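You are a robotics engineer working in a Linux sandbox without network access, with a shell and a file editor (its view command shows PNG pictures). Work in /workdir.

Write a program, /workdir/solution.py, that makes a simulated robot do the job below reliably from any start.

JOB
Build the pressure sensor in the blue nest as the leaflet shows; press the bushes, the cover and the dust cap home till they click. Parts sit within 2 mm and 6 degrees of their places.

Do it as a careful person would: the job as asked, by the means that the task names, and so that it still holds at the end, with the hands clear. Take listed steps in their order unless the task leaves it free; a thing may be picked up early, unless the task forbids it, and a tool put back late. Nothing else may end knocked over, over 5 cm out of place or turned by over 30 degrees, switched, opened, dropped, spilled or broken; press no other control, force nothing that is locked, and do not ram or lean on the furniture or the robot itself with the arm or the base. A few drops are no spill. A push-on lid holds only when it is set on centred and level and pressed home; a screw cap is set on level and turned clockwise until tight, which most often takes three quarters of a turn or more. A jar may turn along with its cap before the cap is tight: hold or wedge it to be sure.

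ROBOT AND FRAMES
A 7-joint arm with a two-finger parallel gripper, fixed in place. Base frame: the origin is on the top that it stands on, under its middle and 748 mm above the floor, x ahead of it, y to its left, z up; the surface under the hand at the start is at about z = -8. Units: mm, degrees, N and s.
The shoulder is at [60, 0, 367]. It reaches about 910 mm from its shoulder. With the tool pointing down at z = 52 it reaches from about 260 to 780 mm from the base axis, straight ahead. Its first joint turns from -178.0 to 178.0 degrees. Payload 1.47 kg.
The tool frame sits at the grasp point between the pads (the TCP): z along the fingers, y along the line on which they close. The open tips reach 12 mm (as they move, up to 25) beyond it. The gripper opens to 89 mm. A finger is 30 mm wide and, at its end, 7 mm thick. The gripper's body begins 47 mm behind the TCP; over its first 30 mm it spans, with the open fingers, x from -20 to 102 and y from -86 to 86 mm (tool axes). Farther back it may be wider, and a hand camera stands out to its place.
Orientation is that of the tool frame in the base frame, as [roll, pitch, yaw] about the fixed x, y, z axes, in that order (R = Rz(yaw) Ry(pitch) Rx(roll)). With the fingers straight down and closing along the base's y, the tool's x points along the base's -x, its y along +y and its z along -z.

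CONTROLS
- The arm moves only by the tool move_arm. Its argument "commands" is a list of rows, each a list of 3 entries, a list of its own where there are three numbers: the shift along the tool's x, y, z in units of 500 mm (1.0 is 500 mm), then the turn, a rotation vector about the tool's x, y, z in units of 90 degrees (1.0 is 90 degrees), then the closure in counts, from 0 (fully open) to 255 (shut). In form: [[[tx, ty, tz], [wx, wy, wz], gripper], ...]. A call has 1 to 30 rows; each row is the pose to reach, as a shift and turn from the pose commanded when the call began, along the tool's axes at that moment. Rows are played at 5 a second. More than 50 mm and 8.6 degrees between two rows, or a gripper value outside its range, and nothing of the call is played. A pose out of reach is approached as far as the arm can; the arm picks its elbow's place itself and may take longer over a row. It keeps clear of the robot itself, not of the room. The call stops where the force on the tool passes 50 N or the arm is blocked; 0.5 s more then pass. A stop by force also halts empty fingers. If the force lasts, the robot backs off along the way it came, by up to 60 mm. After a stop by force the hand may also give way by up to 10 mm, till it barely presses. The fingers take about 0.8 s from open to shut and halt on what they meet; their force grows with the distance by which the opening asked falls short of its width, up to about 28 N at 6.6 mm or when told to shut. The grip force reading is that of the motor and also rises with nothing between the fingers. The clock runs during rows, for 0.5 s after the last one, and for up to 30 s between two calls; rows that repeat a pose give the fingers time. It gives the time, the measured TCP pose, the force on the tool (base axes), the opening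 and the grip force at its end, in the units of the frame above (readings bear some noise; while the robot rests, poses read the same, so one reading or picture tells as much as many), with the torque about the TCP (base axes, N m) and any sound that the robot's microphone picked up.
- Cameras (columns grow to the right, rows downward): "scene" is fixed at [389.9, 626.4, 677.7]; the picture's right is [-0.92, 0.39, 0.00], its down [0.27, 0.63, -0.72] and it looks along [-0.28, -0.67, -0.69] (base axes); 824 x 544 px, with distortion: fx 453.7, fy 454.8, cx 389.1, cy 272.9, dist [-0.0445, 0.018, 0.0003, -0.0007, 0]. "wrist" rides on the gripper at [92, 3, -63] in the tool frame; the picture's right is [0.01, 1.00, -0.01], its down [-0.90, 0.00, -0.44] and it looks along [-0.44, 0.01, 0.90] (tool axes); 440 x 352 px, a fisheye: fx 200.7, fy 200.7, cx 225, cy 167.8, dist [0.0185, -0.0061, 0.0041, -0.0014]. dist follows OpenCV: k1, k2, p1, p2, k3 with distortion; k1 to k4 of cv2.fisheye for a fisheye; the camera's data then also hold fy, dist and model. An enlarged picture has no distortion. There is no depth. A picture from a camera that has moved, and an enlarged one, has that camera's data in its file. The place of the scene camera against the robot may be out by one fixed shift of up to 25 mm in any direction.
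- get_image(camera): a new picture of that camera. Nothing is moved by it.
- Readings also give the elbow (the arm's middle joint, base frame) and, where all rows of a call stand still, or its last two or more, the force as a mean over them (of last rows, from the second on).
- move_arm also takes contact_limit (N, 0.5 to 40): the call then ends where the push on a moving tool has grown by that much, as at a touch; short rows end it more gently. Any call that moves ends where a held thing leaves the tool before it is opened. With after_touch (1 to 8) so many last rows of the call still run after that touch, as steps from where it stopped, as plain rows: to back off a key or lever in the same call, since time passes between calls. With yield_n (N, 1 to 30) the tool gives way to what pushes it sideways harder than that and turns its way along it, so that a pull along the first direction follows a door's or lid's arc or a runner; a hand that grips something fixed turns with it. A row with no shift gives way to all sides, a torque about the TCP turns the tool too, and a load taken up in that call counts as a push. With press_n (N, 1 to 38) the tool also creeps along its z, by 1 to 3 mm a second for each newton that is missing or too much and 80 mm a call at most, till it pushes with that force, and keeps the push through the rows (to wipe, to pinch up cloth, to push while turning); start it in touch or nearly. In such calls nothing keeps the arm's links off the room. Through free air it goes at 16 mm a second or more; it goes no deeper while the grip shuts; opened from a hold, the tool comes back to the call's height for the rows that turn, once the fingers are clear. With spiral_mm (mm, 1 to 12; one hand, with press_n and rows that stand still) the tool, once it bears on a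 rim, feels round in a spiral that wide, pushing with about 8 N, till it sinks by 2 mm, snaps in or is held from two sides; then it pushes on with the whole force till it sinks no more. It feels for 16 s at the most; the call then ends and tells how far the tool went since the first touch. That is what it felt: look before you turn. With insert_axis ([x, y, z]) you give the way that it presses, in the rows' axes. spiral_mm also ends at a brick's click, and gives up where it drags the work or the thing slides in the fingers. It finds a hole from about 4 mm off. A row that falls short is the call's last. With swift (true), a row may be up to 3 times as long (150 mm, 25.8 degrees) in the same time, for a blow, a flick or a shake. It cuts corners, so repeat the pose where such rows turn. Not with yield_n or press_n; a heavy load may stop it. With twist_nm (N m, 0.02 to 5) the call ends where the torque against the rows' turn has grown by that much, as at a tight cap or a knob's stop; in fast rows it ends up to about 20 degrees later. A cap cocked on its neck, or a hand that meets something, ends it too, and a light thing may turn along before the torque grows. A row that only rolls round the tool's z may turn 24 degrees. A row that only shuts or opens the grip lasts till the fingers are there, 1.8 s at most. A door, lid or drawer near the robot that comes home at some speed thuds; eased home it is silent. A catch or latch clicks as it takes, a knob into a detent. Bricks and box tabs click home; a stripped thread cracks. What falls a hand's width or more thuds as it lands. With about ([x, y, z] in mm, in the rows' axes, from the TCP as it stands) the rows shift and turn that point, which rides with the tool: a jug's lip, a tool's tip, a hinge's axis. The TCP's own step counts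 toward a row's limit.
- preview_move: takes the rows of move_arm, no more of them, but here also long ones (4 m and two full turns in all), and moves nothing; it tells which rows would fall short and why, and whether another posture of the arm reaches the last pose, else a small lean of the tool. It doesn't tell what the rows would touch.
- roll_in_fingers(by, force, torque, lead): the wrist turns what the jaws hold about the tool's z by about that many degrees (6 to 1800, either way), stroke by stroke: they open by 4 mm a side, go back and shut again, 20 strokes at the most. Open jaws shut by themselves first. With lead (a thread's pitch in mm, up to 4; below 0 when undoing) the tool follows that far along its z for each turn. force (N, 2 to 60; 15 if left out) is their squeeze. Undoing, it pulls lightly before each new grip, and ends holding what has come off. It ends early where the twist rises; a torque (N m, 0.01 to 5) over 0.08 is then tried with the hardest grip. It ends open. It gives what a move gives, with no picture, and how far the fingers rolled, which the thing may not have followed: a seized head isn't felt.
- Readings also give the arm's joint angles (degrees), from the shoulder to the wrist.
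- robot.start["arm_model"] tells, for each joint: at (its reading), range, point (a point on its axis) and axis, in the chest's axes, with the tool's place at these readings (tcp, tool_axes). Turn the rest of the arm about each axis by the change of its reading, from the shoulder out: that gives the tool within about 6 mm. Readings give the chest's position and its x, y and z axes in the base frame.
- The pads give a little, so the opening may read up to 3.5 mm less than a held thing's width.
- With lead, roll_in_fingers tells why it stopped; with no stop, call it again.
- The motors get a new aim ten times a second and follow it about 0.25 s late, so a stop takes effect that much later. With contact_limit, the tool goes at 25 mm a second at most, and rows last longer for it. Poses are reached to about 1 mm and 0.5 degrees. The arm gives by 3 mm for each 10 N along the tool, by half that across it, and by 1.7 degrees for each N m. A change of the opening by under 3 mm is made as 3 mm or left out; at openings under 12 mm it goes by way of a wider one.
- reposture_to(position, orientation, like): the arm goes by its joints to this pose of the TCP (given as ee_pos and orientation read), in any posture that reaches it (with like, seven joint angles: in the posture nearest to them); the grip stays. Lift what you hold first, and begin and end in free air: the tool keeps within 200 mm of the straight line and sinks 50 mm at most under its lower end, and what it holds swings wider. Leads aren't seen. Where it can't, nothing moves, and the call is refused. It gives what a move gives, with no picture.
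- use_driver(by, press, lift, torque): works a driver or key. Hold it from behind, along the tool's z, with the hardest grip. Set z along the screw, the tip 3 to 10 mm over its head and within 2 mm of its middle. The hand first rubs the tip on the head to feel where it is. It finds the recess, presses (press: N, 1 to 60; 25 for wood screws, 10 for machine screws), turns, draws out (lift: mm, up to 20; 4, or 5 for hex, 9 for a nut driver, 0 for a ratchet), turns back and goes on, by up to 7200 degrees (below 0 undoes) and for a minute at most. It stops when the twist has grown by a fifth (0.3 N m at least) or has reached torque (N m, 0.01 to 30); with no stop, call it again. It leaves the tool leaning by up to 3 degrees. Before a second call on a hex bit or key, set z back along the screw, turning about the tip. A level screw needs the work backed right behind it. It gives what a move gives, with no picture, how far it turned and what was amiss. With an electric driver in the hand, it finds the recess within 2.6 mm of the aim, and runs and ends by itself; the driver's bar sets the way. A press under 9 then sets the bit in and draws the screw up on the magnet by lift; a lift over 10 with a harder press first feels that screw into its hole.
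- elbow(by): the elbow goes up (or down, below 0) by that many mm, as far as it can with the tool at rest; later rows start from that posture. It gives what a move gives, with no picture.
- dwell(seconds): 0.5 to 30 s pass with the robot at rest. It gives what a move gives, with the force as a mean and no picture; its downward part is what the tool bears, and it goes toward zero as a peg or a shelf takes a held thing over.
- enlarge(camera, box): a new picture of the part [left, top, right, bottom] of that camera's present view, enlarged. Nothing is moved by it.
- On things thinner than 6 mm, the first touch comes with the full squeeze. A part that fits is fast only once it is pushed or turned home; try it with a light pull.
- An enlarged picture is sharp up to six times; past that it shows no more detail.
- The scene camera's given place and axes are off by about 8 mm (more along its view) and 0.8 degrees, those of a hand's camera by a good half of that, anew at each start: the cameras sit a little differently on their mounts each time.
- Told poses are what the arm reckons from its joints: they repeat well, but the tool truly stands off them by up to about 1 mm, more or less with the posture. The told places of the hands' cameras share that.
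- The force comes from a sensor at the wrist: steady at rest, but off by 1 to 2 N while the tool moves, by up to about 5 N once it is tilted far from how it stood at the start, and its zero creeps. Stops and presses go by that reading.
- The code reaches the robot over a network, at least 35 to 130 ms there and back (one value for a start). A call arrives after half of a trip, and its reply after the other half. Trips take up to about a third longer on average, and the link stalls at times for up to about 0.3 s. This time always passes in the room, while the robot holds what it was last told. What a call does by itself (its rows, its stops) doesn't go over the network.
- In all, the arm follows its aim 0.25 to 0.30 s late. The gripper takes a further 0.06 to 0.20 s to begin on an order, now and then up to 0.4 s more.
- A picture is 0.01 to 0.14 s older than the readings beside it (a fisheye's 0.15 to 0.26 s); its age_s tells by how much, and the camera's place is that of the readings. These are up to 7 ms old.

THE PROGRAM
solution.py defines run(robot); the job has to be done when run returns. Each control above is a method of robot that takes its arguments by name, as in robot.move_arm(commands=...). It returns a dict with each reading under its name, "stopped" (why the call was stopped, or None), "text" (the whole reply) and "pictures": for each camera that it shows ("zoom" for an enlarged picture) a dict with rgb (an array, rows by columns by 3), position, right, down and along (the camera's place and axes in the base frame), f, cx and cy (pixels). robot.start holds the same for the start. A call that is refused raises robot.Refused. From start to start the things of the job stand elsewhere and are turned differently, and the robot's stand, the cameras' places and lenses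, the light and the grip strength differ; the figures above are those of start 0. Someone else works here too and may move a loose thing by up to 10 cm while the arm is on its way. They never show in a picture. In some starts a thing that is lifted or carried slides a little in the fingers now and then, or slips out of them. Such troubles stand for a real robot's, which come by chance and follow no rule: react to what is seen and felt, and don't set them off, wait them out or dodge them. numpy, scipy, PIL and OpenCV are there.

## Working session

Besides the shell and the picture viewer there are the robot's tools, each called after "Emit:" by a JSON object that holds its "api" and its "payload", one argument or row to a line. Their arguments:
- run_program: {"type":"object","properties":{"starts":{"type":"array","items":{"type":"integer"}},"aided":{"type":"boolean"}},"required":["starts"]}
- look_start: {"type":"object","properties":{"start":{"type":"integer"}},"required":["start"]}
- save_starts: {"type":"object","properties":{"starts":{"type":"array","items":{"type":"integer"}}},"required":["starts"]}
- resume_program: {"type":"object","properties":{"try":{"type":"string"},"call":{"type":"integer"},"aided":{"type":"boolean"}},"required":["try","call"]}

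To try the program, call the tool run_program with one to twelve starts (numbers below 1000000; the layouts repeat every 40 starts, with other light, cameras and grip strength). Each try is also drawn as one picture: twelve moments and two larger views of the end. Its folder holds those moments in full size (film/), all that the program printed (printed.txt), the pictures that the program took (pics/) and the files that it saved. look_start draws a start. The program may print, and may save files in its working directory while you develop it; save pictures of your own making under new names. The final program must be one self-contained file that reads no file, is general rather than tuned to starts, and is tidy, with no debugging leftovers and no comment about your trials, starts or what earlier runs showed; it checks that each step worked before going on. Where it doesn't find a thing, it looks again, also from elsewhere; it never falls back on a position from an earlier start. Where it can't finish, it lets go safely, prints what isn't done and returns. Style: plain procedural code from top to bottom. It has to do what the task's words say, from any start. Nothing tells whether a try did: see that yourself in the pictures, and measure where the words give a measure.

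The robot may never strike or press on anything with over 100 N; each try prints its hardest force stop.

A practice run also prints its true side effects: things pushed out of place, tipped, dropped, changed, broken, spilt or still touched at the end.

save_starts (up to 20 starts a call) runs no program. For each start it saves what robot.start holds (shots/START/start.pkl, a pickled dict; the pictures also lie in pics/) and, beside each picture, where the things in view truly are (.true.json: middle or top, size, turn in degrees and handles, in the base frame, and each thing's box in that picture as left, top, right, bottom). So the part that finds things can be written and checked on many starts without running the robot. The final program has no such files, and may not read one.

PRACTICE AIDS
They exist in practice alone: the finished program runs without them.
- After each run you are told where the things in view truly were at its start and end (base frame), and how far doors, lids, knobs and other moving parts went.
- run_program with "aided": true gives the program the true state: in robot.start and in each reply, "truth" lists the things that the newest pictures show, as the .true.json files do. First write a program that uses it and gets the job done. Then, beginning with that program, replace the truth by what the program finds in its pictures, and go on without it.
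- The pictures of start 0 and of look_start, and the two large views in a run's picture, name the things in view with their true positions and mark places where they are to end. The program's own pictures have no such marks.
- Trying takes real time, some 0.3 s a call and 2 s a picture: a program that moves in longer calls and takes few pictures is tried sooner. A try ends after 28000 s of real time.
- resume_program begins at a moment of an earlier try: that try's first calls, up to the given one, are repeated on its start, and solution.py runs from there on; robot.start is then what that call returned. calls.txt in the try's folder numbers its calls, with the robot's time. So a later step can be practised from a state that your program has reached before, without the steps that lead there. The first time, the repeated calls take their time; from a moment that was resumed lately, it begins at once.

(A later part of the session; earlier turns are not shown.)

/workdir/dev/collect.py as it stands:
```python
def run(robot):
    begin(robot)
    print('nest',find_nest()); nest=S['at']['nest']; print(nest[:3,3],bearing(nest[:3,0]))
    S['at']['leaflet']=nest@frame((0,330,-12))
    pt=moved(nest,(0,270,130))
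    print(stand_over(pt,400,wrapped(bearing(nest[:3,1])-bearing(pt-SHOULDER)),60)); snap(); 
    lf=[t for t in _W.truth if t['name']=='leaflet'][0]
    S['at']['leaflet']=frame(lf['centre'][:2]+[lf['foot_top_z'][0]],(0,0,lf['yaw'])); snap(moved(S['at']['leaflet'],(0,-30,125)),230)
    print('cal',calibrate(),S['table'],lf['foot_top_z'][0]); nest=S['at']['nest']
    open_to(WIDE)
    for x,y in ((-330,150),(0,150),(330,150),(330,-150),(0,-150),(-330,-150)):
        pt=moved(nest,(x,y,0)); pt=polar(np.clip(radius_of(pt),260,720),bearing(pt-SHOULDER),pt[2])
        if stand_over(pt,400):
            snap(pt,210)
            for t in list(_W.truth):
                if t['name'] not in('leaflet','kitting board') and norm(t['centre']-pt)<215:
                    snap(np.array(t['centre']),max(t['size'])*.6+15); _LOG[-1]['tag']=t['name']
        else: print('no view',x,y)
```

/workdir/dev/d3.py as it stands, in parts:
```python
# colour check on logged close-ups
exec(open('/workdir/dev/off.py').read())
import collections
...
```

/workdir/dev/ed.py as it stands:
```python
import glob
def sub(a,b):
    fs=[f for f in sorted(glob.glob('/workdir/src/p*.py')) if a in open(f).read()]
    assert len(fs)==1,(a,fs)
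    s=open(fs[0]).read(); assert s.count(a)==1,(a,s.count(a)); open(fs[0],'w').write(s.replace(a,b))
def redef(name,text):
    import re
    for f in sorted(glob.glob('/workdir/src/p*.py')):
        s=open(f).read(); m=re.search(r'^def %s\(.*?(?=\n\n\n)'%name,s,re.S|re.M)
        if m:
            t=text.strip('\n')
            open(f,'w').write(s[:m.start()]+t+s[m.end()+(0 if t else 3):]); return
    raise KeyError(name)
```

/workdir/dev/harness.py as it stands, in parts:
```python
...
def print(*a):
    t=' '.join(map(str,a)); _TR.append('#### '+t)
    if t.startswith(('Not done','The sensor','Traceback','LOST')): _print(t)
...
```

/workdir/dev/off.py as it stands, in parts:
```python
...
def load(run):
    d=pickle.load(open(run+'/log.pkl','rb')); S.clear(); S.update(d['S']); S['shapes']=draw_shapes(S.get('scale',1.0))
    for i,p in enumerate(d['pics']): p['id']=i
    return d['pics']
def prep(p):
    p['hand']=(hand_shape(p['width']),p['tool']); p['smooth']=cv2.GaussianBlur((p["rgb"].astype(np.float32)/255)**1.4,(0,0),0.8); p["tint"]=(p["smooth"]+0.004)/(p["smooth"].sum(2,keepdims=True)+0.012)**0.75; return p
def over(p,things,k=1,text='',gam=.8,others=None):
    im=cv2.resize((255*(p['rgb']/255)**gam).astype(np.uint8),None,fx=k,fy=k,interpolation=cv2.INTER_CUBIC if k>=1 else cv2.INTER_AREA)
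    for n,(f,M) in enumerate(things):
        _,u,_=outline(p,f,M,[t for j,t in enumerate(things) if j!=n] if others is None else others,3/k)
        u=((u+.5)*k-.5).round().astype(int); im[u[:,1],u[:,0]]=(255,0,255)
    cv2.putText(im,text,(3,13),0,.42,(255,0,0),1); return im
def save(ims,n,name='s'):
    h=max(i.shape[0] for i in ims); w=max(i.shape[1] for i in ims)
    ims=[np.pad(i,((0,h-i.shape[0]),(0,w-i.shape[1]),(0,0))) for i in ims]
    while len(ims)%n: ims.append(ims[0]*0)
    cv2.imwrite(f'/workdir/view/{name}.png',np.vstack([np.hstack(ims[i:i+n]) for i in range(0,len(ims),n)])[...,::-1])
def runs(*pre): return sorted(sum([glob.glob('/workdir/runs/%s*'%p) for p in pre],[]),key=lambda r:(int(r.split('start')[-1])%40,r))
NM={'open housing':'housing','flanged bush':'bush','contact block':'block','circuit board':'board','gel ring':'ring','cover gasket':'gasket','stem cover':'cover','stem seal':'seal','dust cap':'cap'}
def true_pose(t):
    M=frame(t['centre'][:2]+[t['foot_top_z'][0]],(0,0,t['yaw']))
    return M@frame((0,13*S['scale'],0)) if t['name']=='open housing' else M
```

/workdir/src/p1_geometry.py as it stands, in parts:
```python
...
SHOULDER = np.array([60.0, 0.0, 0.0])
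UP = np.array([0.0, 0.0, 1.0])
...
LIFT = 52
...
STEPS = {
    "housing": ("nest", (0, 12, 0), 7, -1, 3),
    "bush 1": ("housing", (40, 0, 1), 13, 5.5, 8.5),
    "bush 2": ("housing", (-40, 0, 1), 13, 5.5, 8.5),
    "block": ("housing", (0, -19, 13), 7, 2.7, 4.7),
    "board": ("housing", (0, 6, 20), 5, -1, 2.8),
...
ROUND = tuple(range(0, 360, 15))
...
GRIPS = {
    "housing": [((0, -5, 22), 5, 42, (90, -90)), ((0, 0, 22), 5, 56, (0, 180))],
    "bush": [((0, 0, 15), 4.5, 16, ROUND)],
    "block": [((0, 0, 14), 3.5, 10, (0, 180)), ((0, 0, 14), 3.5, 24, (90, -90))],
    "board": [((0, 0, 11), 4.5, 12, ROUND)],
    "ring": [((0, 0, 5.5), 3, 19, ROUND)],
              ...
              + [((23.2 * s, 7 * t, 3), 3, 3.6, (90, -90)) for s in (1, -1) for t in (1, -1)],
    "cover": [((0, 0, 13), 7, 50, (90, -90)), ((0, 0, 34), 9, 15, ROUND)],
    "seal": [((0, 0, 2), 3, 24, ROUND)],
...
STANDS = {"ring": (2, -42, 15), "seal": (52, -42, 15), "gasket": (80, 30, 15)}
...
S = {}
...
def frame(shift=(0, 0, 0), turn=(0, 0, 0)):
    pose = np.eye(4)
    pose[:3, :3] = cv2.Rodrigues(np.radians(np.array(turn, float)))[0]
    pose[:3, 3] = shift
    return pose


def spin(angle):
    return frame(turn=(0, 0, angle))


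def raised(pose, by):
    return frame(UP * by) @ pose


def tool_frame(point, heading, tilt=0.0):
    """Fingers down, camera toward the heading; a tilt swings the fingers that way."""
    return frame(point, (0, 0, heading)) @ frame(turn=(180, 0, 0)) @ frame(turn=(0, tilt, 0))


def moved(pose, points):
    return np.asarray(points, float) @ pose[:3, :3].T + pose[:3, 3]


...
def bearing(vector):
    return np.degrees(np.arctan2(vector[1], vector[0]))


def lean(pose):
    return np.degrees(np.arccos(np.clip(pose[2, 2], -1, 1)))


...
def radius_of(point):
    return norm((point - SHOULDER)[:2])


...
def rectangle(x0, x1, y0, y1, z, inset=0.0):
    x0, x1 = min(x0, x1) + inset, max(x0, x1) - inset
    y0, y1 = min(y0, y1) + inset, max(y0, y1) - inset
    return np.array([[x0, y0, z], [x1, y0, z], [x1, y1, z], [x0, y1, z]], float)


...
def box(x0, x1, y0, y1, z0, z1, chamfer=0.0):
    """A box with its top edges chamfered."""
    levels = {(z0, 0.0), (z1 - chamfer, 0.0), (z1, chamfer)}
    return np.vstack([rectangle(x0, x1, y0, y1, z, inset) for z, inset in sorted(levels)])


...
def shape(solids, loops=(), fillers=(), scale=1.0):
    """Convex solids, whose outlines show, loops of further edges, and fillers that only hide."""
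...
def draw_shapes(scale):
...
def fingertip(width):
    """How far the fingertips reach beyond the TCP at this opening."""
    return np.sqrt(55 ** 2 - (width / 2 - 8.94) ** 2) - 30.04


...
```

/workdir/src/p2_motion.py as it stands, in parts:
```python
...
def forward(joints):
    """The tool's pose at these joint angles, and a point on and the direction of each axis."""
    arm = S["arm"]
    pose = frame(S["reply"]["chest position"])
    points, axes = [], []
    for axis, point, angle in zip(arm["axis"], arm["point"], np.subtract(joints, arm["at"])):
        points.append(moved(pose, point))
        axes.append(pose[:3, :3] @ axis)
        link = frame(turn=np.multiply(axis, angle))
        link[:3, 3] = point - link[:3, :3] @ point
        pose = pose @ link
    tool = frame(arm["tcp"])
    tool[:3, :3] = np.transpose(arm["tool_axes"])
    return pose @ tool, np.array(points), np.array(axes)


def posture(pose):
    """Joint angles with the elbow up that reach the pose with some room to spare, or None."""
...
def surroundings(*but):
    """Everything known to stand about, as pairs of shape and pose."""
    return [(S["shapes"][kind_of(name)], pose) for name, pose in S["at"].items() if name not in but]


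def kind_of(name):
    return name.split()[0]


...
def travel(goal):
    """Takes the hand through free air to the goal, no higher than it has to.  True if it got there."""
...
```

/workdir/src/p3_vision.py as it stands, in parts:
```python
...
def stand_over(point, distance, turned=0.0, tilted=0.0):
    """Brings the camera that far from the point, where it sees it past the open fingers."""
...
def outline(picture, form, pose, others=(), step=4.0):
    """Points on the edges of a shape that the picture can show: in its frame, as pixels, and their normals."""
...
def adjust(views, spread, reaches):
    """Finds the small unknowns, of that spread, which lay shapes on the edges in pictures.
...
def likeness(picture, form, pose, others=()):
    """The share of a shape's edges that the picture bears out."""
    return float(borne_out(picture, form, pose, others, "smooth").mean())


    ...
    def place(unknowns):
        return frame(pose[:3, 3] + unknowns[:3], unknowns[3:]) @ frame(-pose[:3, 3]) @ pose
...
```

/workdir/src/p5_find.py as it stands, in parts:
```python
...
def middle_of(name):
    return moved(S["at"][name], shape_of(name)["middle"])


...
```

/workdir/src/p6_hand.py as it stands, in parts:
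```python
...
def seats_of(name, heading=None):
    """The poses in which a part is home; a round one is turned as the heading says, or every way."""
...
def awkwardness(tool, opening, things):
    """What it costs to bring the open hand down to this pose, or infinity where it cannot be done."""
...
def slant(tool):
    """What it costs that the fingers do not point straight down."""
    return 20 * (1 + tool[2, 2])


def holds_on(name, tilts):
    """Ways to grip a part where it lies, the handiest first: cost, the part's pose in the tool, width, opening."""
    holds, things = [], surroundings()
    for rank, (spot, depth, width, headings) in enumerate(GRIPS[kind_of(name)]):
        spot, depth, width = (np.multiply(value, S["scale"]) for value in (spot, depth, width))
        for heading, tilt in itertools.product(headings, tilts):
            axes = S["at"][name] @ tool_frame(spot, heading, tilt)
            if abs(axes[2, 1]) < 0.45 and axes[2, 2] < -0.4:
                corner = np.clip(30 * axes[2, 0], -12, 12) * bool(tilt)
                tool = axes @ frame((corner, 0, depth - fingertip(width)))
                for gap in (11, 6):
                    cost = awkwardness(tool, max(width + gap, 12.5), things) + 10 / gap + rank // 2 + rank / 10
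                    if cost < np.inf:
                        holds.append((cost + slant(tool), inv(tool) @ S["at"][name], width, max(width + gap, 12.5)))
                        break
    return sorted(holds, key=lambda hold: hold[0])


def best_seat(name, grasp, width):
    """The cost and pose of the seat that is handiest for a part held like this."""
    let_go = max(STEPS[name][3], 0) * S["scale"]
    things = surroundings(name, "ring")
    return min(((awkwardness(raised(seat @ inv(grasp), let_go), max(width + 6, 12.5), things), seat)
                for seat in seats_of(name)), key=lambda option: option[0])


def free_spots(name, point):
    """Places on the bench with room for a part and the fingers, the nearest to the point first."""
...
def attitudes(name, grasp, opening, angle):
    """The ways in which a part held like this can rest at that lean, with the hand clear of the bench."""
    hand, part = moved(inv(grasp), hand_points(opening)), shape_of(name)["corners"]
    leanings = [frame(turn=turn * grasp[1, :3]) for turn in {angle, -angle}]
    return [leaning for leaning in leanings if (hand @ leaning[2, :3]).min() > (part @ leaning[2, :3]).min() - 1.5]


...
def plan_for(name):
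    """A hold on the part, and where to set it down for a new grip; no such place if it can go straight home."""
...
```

View /workdir/view/s.png

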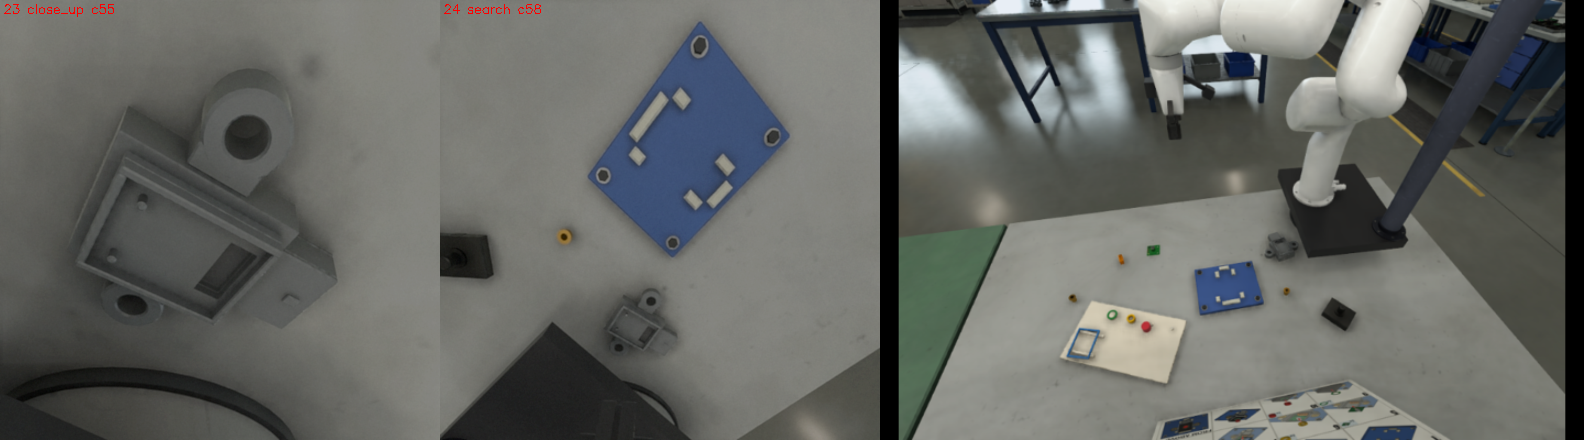

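```bash
cd /workdir && python3 - <<'E'
exec(open('/workdir/dev/ed.py').read())
redef('holds_on','''
def holds_on(name, tilts):
    """Ways to grip a part where it lies, the handiest first: cost, the part's pose in the tool, width, opening."""
    holds, things = [], surroundings()
    for rank, (spot, depth, width, headings) in enumerate(GRIPS[kind_of(name)]):
        spot, depth, width = (np.multiply(value, S["scale"]) for value in (spot, depth, width))
        for heading, tilt in itertools.product(headings, tilts):
            axes = S["at"][name] @ tool_frame(spot, heading, tilt)
            if abs(axes[2, 1]) > 0.45 or axes[2, 2] > -0.4:
                continue
            # Tilted fingers take the part near their lower corner, and less deep if that corner needs the room.
            corner = np.clip(30 * axes[2, 0], -12, 12) * bool(tilt)
            for less in {0, (16 - abs(corner)) * abs(axes[2, 0]) * bool(tilt)}:
                tool = axes @ frame((corner, 0, depth - less - fingertip(width)))
                for gap in (11, 6):
                    opening = max(width + gap, 12.5)
                    cost = awkwardness(tool, opening, things) + slant(tool) + 10 / gap + less + rank // 2 + rank / 10
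                    if cost < np.inf:
                        holds.append((cost, inv(tool) @ S["at"][name], width, opening))
                        break
    return sorted(holds, key=lambda hold: hold[0])
''')
sub('''((0, 0, 22), 5, 56, (0, 180))],''','''((0, 0, 22), 5, 56, (0, 180)), ((0, -50, 10), 7, 32, (90, -90))]
               + [((43 * s, 0, 8), 6, 25.6, (0, 180)) for s in (1, -1)],''')
sub('''((0, 0, 34), 9, 15, ROUND)],''','''((0, 0, 34), 9, 15, ROUND), ((0, 0, 13), 7, 64, (0, 180))],''')
E
python3 - <<'E'
import pickle
t=pickle.load(open('/workdir/dev/truth40.pkl','rb')); n=pickle.load(open('/workdir/dev/nest40.pkl','rb'))
print(type(t),len(t),type(n),len(n)); print(t[6] if len(str(t[6]))<2500 else str(t[6])[:2500]); print(n[6]); print([len(t[i]) for i in range(40)])
E
```

```text
<class 'dict'> 40 <class 'dict'> 40
[{'name': 'open housing', 'centre': [182.0, 114.0, 4.0], 'size': [112.0, 95.0, 26.0], 'yaw': 14.0, 'tilt': 0, 'foot_top_z': [-10.0, 17.0], 'box': [61, 112, 102, 153]}, {'name': 'contact block', 'centre': [658.0, 106.0, 0.0], 'size': [25.0, 11.0, 19.0], 'yaw': 107.0, 'tilt': 0, 'foot_top_z': [-10.0, 10.0]}, {'name': 'circuit board', 'centre': [567.0, 77.0, -2.0], 'size': [37.0, 38.0, 15.0], 'yaw': 91.0, 'tilt': 0, 'foot_top_z': [-10.0, 6.0], 'box': [108, 238, 121, 247]}, {'name': 'gel ring', 'centre': [606.0, 301.0, 10.0], 'size': [20.0, 20.0, 8.0], 'yaw': -19.0, 'tilt': 0, 'foot_top_z': [6.0, 15.0]}, {'name': 'cover gasket', 'centre': [712.0, 348.0, 8.0], 'size': [53.0, 67.0, 4.0], 'yaw': 167.0, 'tilt': 0, 'foot_top_z': [6.0, 10.0], 'box': [188, 274, 210, 285]}, {'name': 'stem seal', 'centre': [655.0, 283.0, 8.0], 'size': [25.0, 25.0, 4.0], 'yaw': 173.0, 'tilt': 0, 'foot_top_z': [6.0, 10.0]}, {'name': 'stem cover', 'centre': [85.0, 349.0, 15.0],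 'size': [53.0, 67.0, 48.0], 'yaw': -137.0, 'tilt': 0, 'foot_top_z': [-10.0, 39.0], 'box': [145, 47, 196, 98]}, {'name': 'flanged bush', 'centre': [202.0, 270.0, -1.0], 'size': [17.0, 17.0, 18.0], 'yaw': 69.0, 'tilt': 0, 'foot_top_z': [-10.0, 8.0], 'box': [134, 131, 144, 141]}, {'name': 'flanged bush', 'centre': [768.0, 221.0, -1.0], 'size': [17.0, 17.0, 18.0], 'yaw': 131.0, 'tilt': 0, 'foot_top_z': [-10.0, 8.0]}, {'name': 'dust cap', 'centre': [568.0, 325.0, 7.0], 'size': [21.0, 21.0, 17.0], 'yaw': 13.0, 'tilt': 0, 'foot_top_z': [-1.0, 16.0], 'box': [182, 251, 190, 260]}, {'name': 'leaflet', 'centre': [319.0, 607.0, 123.0], 'size': [420.0, 193.0, 265.0], 'yaw': 3.0, 'tilt': 0, 'foot_top_z': [-10.0, 256.0], 'box': [250, 80, 451, 326]}]
(360.28045654296875, 191.273193359375, 3.6522226333618164)
[11, 11, 10, 10, 11, 12, 11, 10, 11, 11, 11, 10, 11, 11, 12, 11, 11, 11, 11, 11, 11, 12, 12, 12, 12, 10, 12, 11, 11, 12, 12, 11, 11, 12, 12, 12, 11, 11, 11, 12]
```

```bash
cd /workdir && cat > dev/d4.py <<'E'
# offline planner check: d4.py from to [shift]
exec(open('/workdir/dev/off.py').read())
P=load('/workdir/runs/029_start89'); base=dict(S)
T=pickle.load(open('/workdir/dev/truth40.pkl','rb')); N=pickle.load(open('/workdir/dev/nest40.pkl','rb'))
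def swing(goal,joints):
    S['aim']=goal.copy(); S['tool']=goal.copy(); S['reply']=dict(S['reply'],stopped=None); S['reply']['joint angles']=list(joints); return True
def play(*a,**k): return True
def layout(L):
    S.update(base); ts=T[L]; h=[t for t in ts if t['name']=='open housing'][0]
    k=h['size'][0]/106; S.update(scale=k,shapes=draw_shapes(k),table=h['foot_top_z'][0],held=None,done=[],width=30)
    at={'robot':np.eye(4),'nest':frame((N[L][0],N[L][1],S['table']+12*k),(0,0,N[L][2]))}; at['leaflet']=at['nest']@frame((0,380,-12)); S['at']=at
    for t in ts:
        n=NM.get(t['name']) or {'leaflet':'leaflet','kitting board':'tray'}[t['name']]
        if n=='bush': n='bush 2' if 'bush 1' in at else 'bush 1'
        at[n]=true_pose(t); at[n][2,3]=S['table']+k*min((0,8,15),key=lambda z:abs(S['table']+z*k-at[n][2,3]))
    if 'tray' not in at and 'ring' in at and 'gasket' in at:
        turn=spin(bearing(middle_of('gasket')-middle_of('ring'))-bearing(np.subtract(STANDS['gasket'],STANDS['ring'])))
        x,y,_=middle_of('ring')-moved(turn,STANDS['ring'])*k; at['tray']=frame((x,y,S['table']))@turn
def trial(name):
    out=''
    S['tried']=[]
    for n in range(4):
        S['held']=None
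        if not stand_over(middle_of(name),170,0,-15): return out+' NOVIEW'
        t=time.time(); hold,place=plan_for(name); t=time.time()-t
        if t>8: out+=' (%.0fs)'%t
        if hold is None: return out+' NOPLAN r=%.0f %s'%(radius_of(middle_of(name)),middle_of(name).round())
        tool=S['at'][name]@inv(hold[1]); S['width']=hold[3]; S['tried'].append(tool)
        if not travel(raised(tool,LIFT)): out+=' notravel'; continue
        S['at'].pop(name); S.update(held=name,grasp=hold[1],width=hold[2])
        if place is None:
            seat=best_seat(name,hold[1],hold[2])[1]
            return out+('' if travel(raised(seat@inv(hold[1]),STEPS[name][2]+28)) else ' NOCARRY')
        out+=' fetch(%.0f>%.0f,lean %.0f)'%(180-lean(tool),180-lean(place@inv(hold[1])),lean(place))
        if not travel(raised(place@inv(hold[1]),LIFT)): out+=' NOCARRY'
        S['at'][name]=place
    return out+' LOOP'
if __name__=='__main__':
  for L in range(int(sys.argv[1]),int(sys.argv[2])):
    layout(L); line=''
    for name in STEPS:
        if name in S['at']:
            o=trial(name)
            if o: line+=' | '+name+o
        S['held']=None; S['at'][name]=seats_of(name)[0]
    print(L,line,flush=True)
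E
(python3 dev/d4.py 0 20 > /tmp/a.txt &  python3 dev/d4.py 20 40 > /tmp/b.txt; wait); cat /tmp/a.txt /tmp/b.txt | sed 's/,lean 0//g'
```

```text
0  | bush 2 fetch(10>10)
1 
2  | board fetch(20>20)
3  | bush 2 fetch(20>20) | cover fetch(20>20)
4 
5  | bush 1 fetch(20>20) | cover fetch(10>10)
6  | housing fetch(0>0) | bush 2 fetch(10>10)
7  | cap fetch(40>40)
8  | block fetch(30>30) | gasket fetch(10>10)
9 
10 
11  | cover fetch(20>20)
12  | bush 1 fetch(20>20) | cap fetch(20>20)
13  | block fetch(20>20)
14  | bush 2 fetch(20>20) | cap fetch(10>10)
15  | cover fetch(20>20)
16  | cap fetch(10>10)
17  | bush 1 fetch(10>10) | bush 2 fetch(20>20) | block fetch(30>30) | cover fetch(10>10)
18  | board fetch(10>10)
19  | housing fetch(10>10) | bush 1 fetch(0>0) fetch(0>0) fetch(0>0) fetch(0>0) LOOP
20  | housing fetch(20>20) | ring fetch(30>30) | seal fetch(10>10) | cap NOPLAN r=232 [ 60. 232.   6.]
21  | gasket fetch(10>10) | cover fetch(20>20)
22 
23  | cap fetch(10>10)
24 
25  | bush 2 fetch(20>20) | board fetch(10>10) | cap NOPLAN r=152 [144. 127.   6.]
26  | bush 1 NOPLAN r=224 [144. 208.   7.] | seal fetch(10>10)
27  | bush 1 fetch(20>20)
28  | cover fetch(10>10)
29  | bush 1 fetch(40>40)
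30 
31  | bush 2 fetch(10>10)
32  | housing fetch(0>0) NOCARRY | gasket fetch(20>20) | seal fetch(10>10)
33  | housing fetch(0>0)
34  | cover fetch(20>20) | cap fetch(20>20)
35  | board fetch(30>30)
36  | gasket fetch(10>10) | cap fetch(30>30)
37  | housing fetch(30>30) | cover fetch(20>20)
38  | cover fetch(20>20)
39 
```

```bash
cd /workdir && ls shots/20/pics; python3 - <<'E'
import cv2,numpy as np,json,glob,pickle
ims=[]
for s in (20,25,26,29,19,34):
    d=pickle.load(open(f'/workdir/shots/{s}/start.pkl','rb')); p=d['pictures']['scene']
    R=np.array([p['right'],p['down'],p['along']]); c=R@(np.array([100,130,50])-p['position']); u,v=(c[:2]/c[2]*p['f']+(p['cx'],p['cy'])).astype(int)
    im=np.pad(p['rgb'],((200,200),(200,200),(0,0)))[v+200-90:v+200+90,u+200-130:u+200+130]
    im=cv2.resize(im,None,fx=2,fy=2,interpolation=cv2.INTER_CUBIC); cv2.putText(im,str(s),(5,20),0,.7,(255,0,0),2); ims.append(im)
cv2.imwrite('/workdir/view/s.png',np.vstack([np.hstack(ims[:3]),np.hstack(ims[3:])])[...,::-1])
E
```

```text
000_scene.json
000_scene.png
000_scene.true.json
000_wrist.json
000_wrist.png
000_wrist.true.json
```

View /workdir/view/s.png

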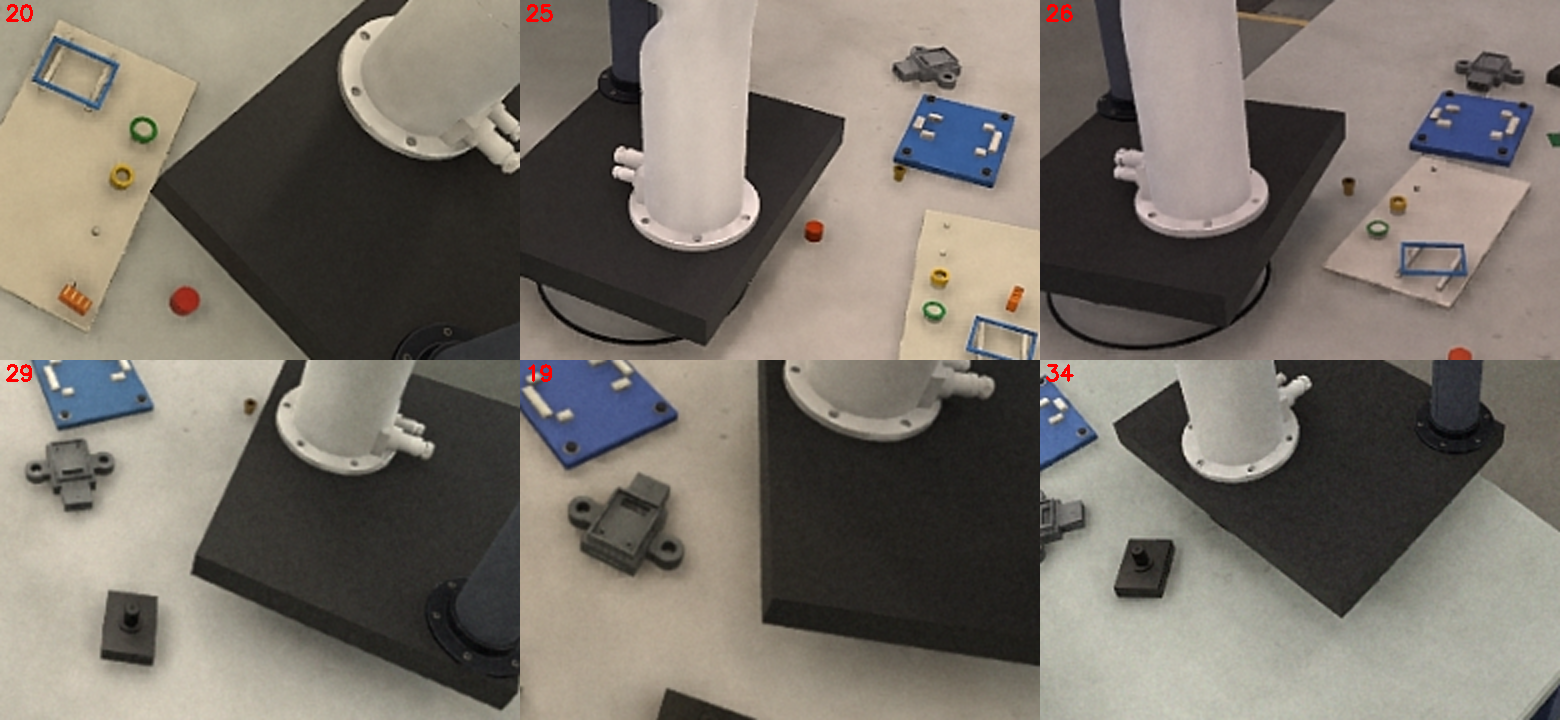

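```bash
cd /workdir && cat > /tmp/t.py <<'E'
__name__='x'
exec(open('/workdir/dev/d4.py').read())
ims=[]
for s in (20,25,26,29,19,34):
    d=pickle.load(open(f'/workdir/shots/{s}/start.pkl','rb')); p=d['pictures']['scene']
    R=np.array([p['right'],p['down'],p['along']])
    def pr(X):
        K=np.array([[p['f'],0,p['cx']],[0,p.get('fy',p['f']),p['cy']],[0,0,1]]); c=(np.array(X,float)-p['position'])@R.T
        return cv2.projectPoints(c.reshape(-1,3),np.zeros(3),np.zeros(3),K,np.array(p['dist']))[0][:,0]
    u,v=pr([100,130,50])[0].astype(int); im=p['rgb'].copy()
    cv2.polylines(im,[pr(rectangle(-138,138,-130,218,100)).round().astype(np.int32)],True,(0,255,0),1)
    im=np.pad(im,((200,200),(200,200),(0,0)))[v+200-90:v+200+90,u+200-130:u+200+130]
    im=cv2.resize(im,None,fx=1.5,fy=1.5,interpolation=cv2.INTER_CUBIC); ims.append(im)
save(ims,3)
for L,name in ((20,'cap'),(25,'cap'),(26,'bush 1')):
    layout(L); S['tried']=[]
    hs=holds_on(name,range(-180,180,10)); print(L,len(hs),free_spots(name,middle_of(name))[:2])
    for h in hs[:5]:
        tool=S['at'][name]@inv(h[1]); print(round(h[0],1),round(180-lean(tool)),round(tool[2,0],2),len(attitudes(name,h[1],h[3],0)),posture(tool))
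layout(19); S['at']['housing']=seats_of('housing')[0]
for n in ('bush 1','bush 2','block'):
    s=seats_of(n)[0]; print(n,radius_of(s[:3,3]),[None if (j:=posture(tool_frame(s[:3,3]+UP*(35+h),bearing(s[:3,3]-SHOULDER)))) is None else j[3].round(1) for h in range(0,90,10)])
print(sorted(round(radius_of(np.array([N[L][0],N[L][1],0]))) for L in range(40)))
E
python3 /tmp/t.py
```

```text
20 0 [array([ 69.49, 375.84,  -2.  ]), array([ 97.1 , 408.05,  -2.  ])]
25 0 [array([122.98, 324.79,  -2.  ]), array([ 91.65, 353.39,  -2.  ])]
26 0 [array([127.21, 352.18,  -2.  ]), array([ 67.33, 355.92,  -2.  ])]
bush 1 191.51071946974784 [None, None, None, None, None, None, None, None, None]
bush 2 258.87796658491146 [np.float64(168.7), np.float64(169.4), np.float64(170.0), np.float64(170.5), np.float64(170.9), np.float64(171.2), np.float64(171.4), np.float64(171.5), np.float64(171.5)]
block 235.0972608782976 [np.float64(173.9), np.float64(174.5), np.float64(175.1), np.float64(175.5), np.float64(175.8), np.float64(176.0), np.float64(176.1), np.float64(176.1), np.float64(175.9)]
[229, 231, 259, 280, 281, 297, 315, 316, 319, 327, 329, 333, 333, 334, 348, 356, 359, 365, 368, 369, 371, 374, 377, 378, 380, 384, 389, 391, 395, 403, 406, 407, 408, 417, 419, 428, 447, 472, 529, 567]
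```

View /workdir/view/s.png

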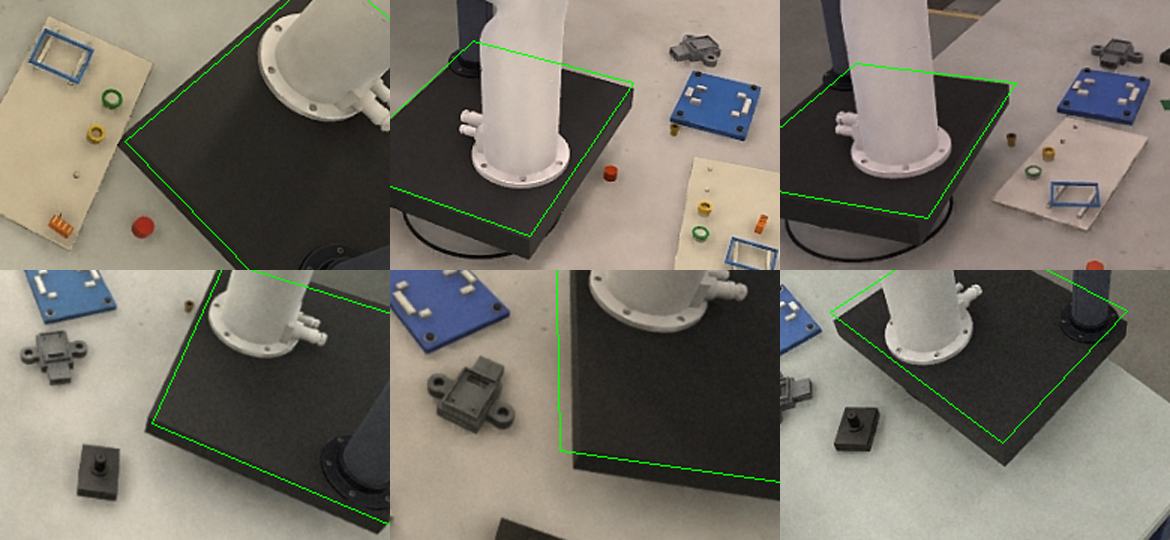

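```bash
cd /workdir && cat > /tmp/t.py <<'E'
exec(open('/workdir/dev/off.py').read())
ims=[]
for r in runs('029','028_start80','028_start81','028_start82'):
    P=load(r); V=[]
    unit=shape([box(-138,138,-130,218,70,100)])
    for p in P:
        if p['tag'] in('search','find_nest') and len(V)<8:
            prep(p)
            if len(outline(p,unit,np.eye(4),[p['hand']])[0])>25: V.append(p)
    def place(x): return frame((x[0],x[1],x[2]))
    if len(V)<2: continue
    x=adjust([(p,unit,place,[p['hand']]) for p in V],(8,8,8),(20,14,10,6,4,3,2))
    print(r[-3:],len(V),x,[round(likeness(p,unit,place(x)),2) for p in V],round(S['table'],1))
    ims.append(over(V[1],[(unit,place(x))],.8))
save(ims[:8],4)
E
python3 /tmp/t.py
```

```text
t81 3 [-1.69  0.03 -4.03] [0.74, 0.92, 0.94] -5.6
t83 5 [ 0.13 -1.43 -2.17] [0.71, 0.98, 0.88, 0.84, 0.78] -6.7
t86 8 [-1.52 -2.2  -3.63] [0.74, 0.94, 0.95, 0.94, 0.95, 0.94, 0.94, 0.95] -9.4
t90 5 [-1.   -1.79 -3.04] [0.7, 0.5, 0.94, 0.92, 0.71] -3.7
```

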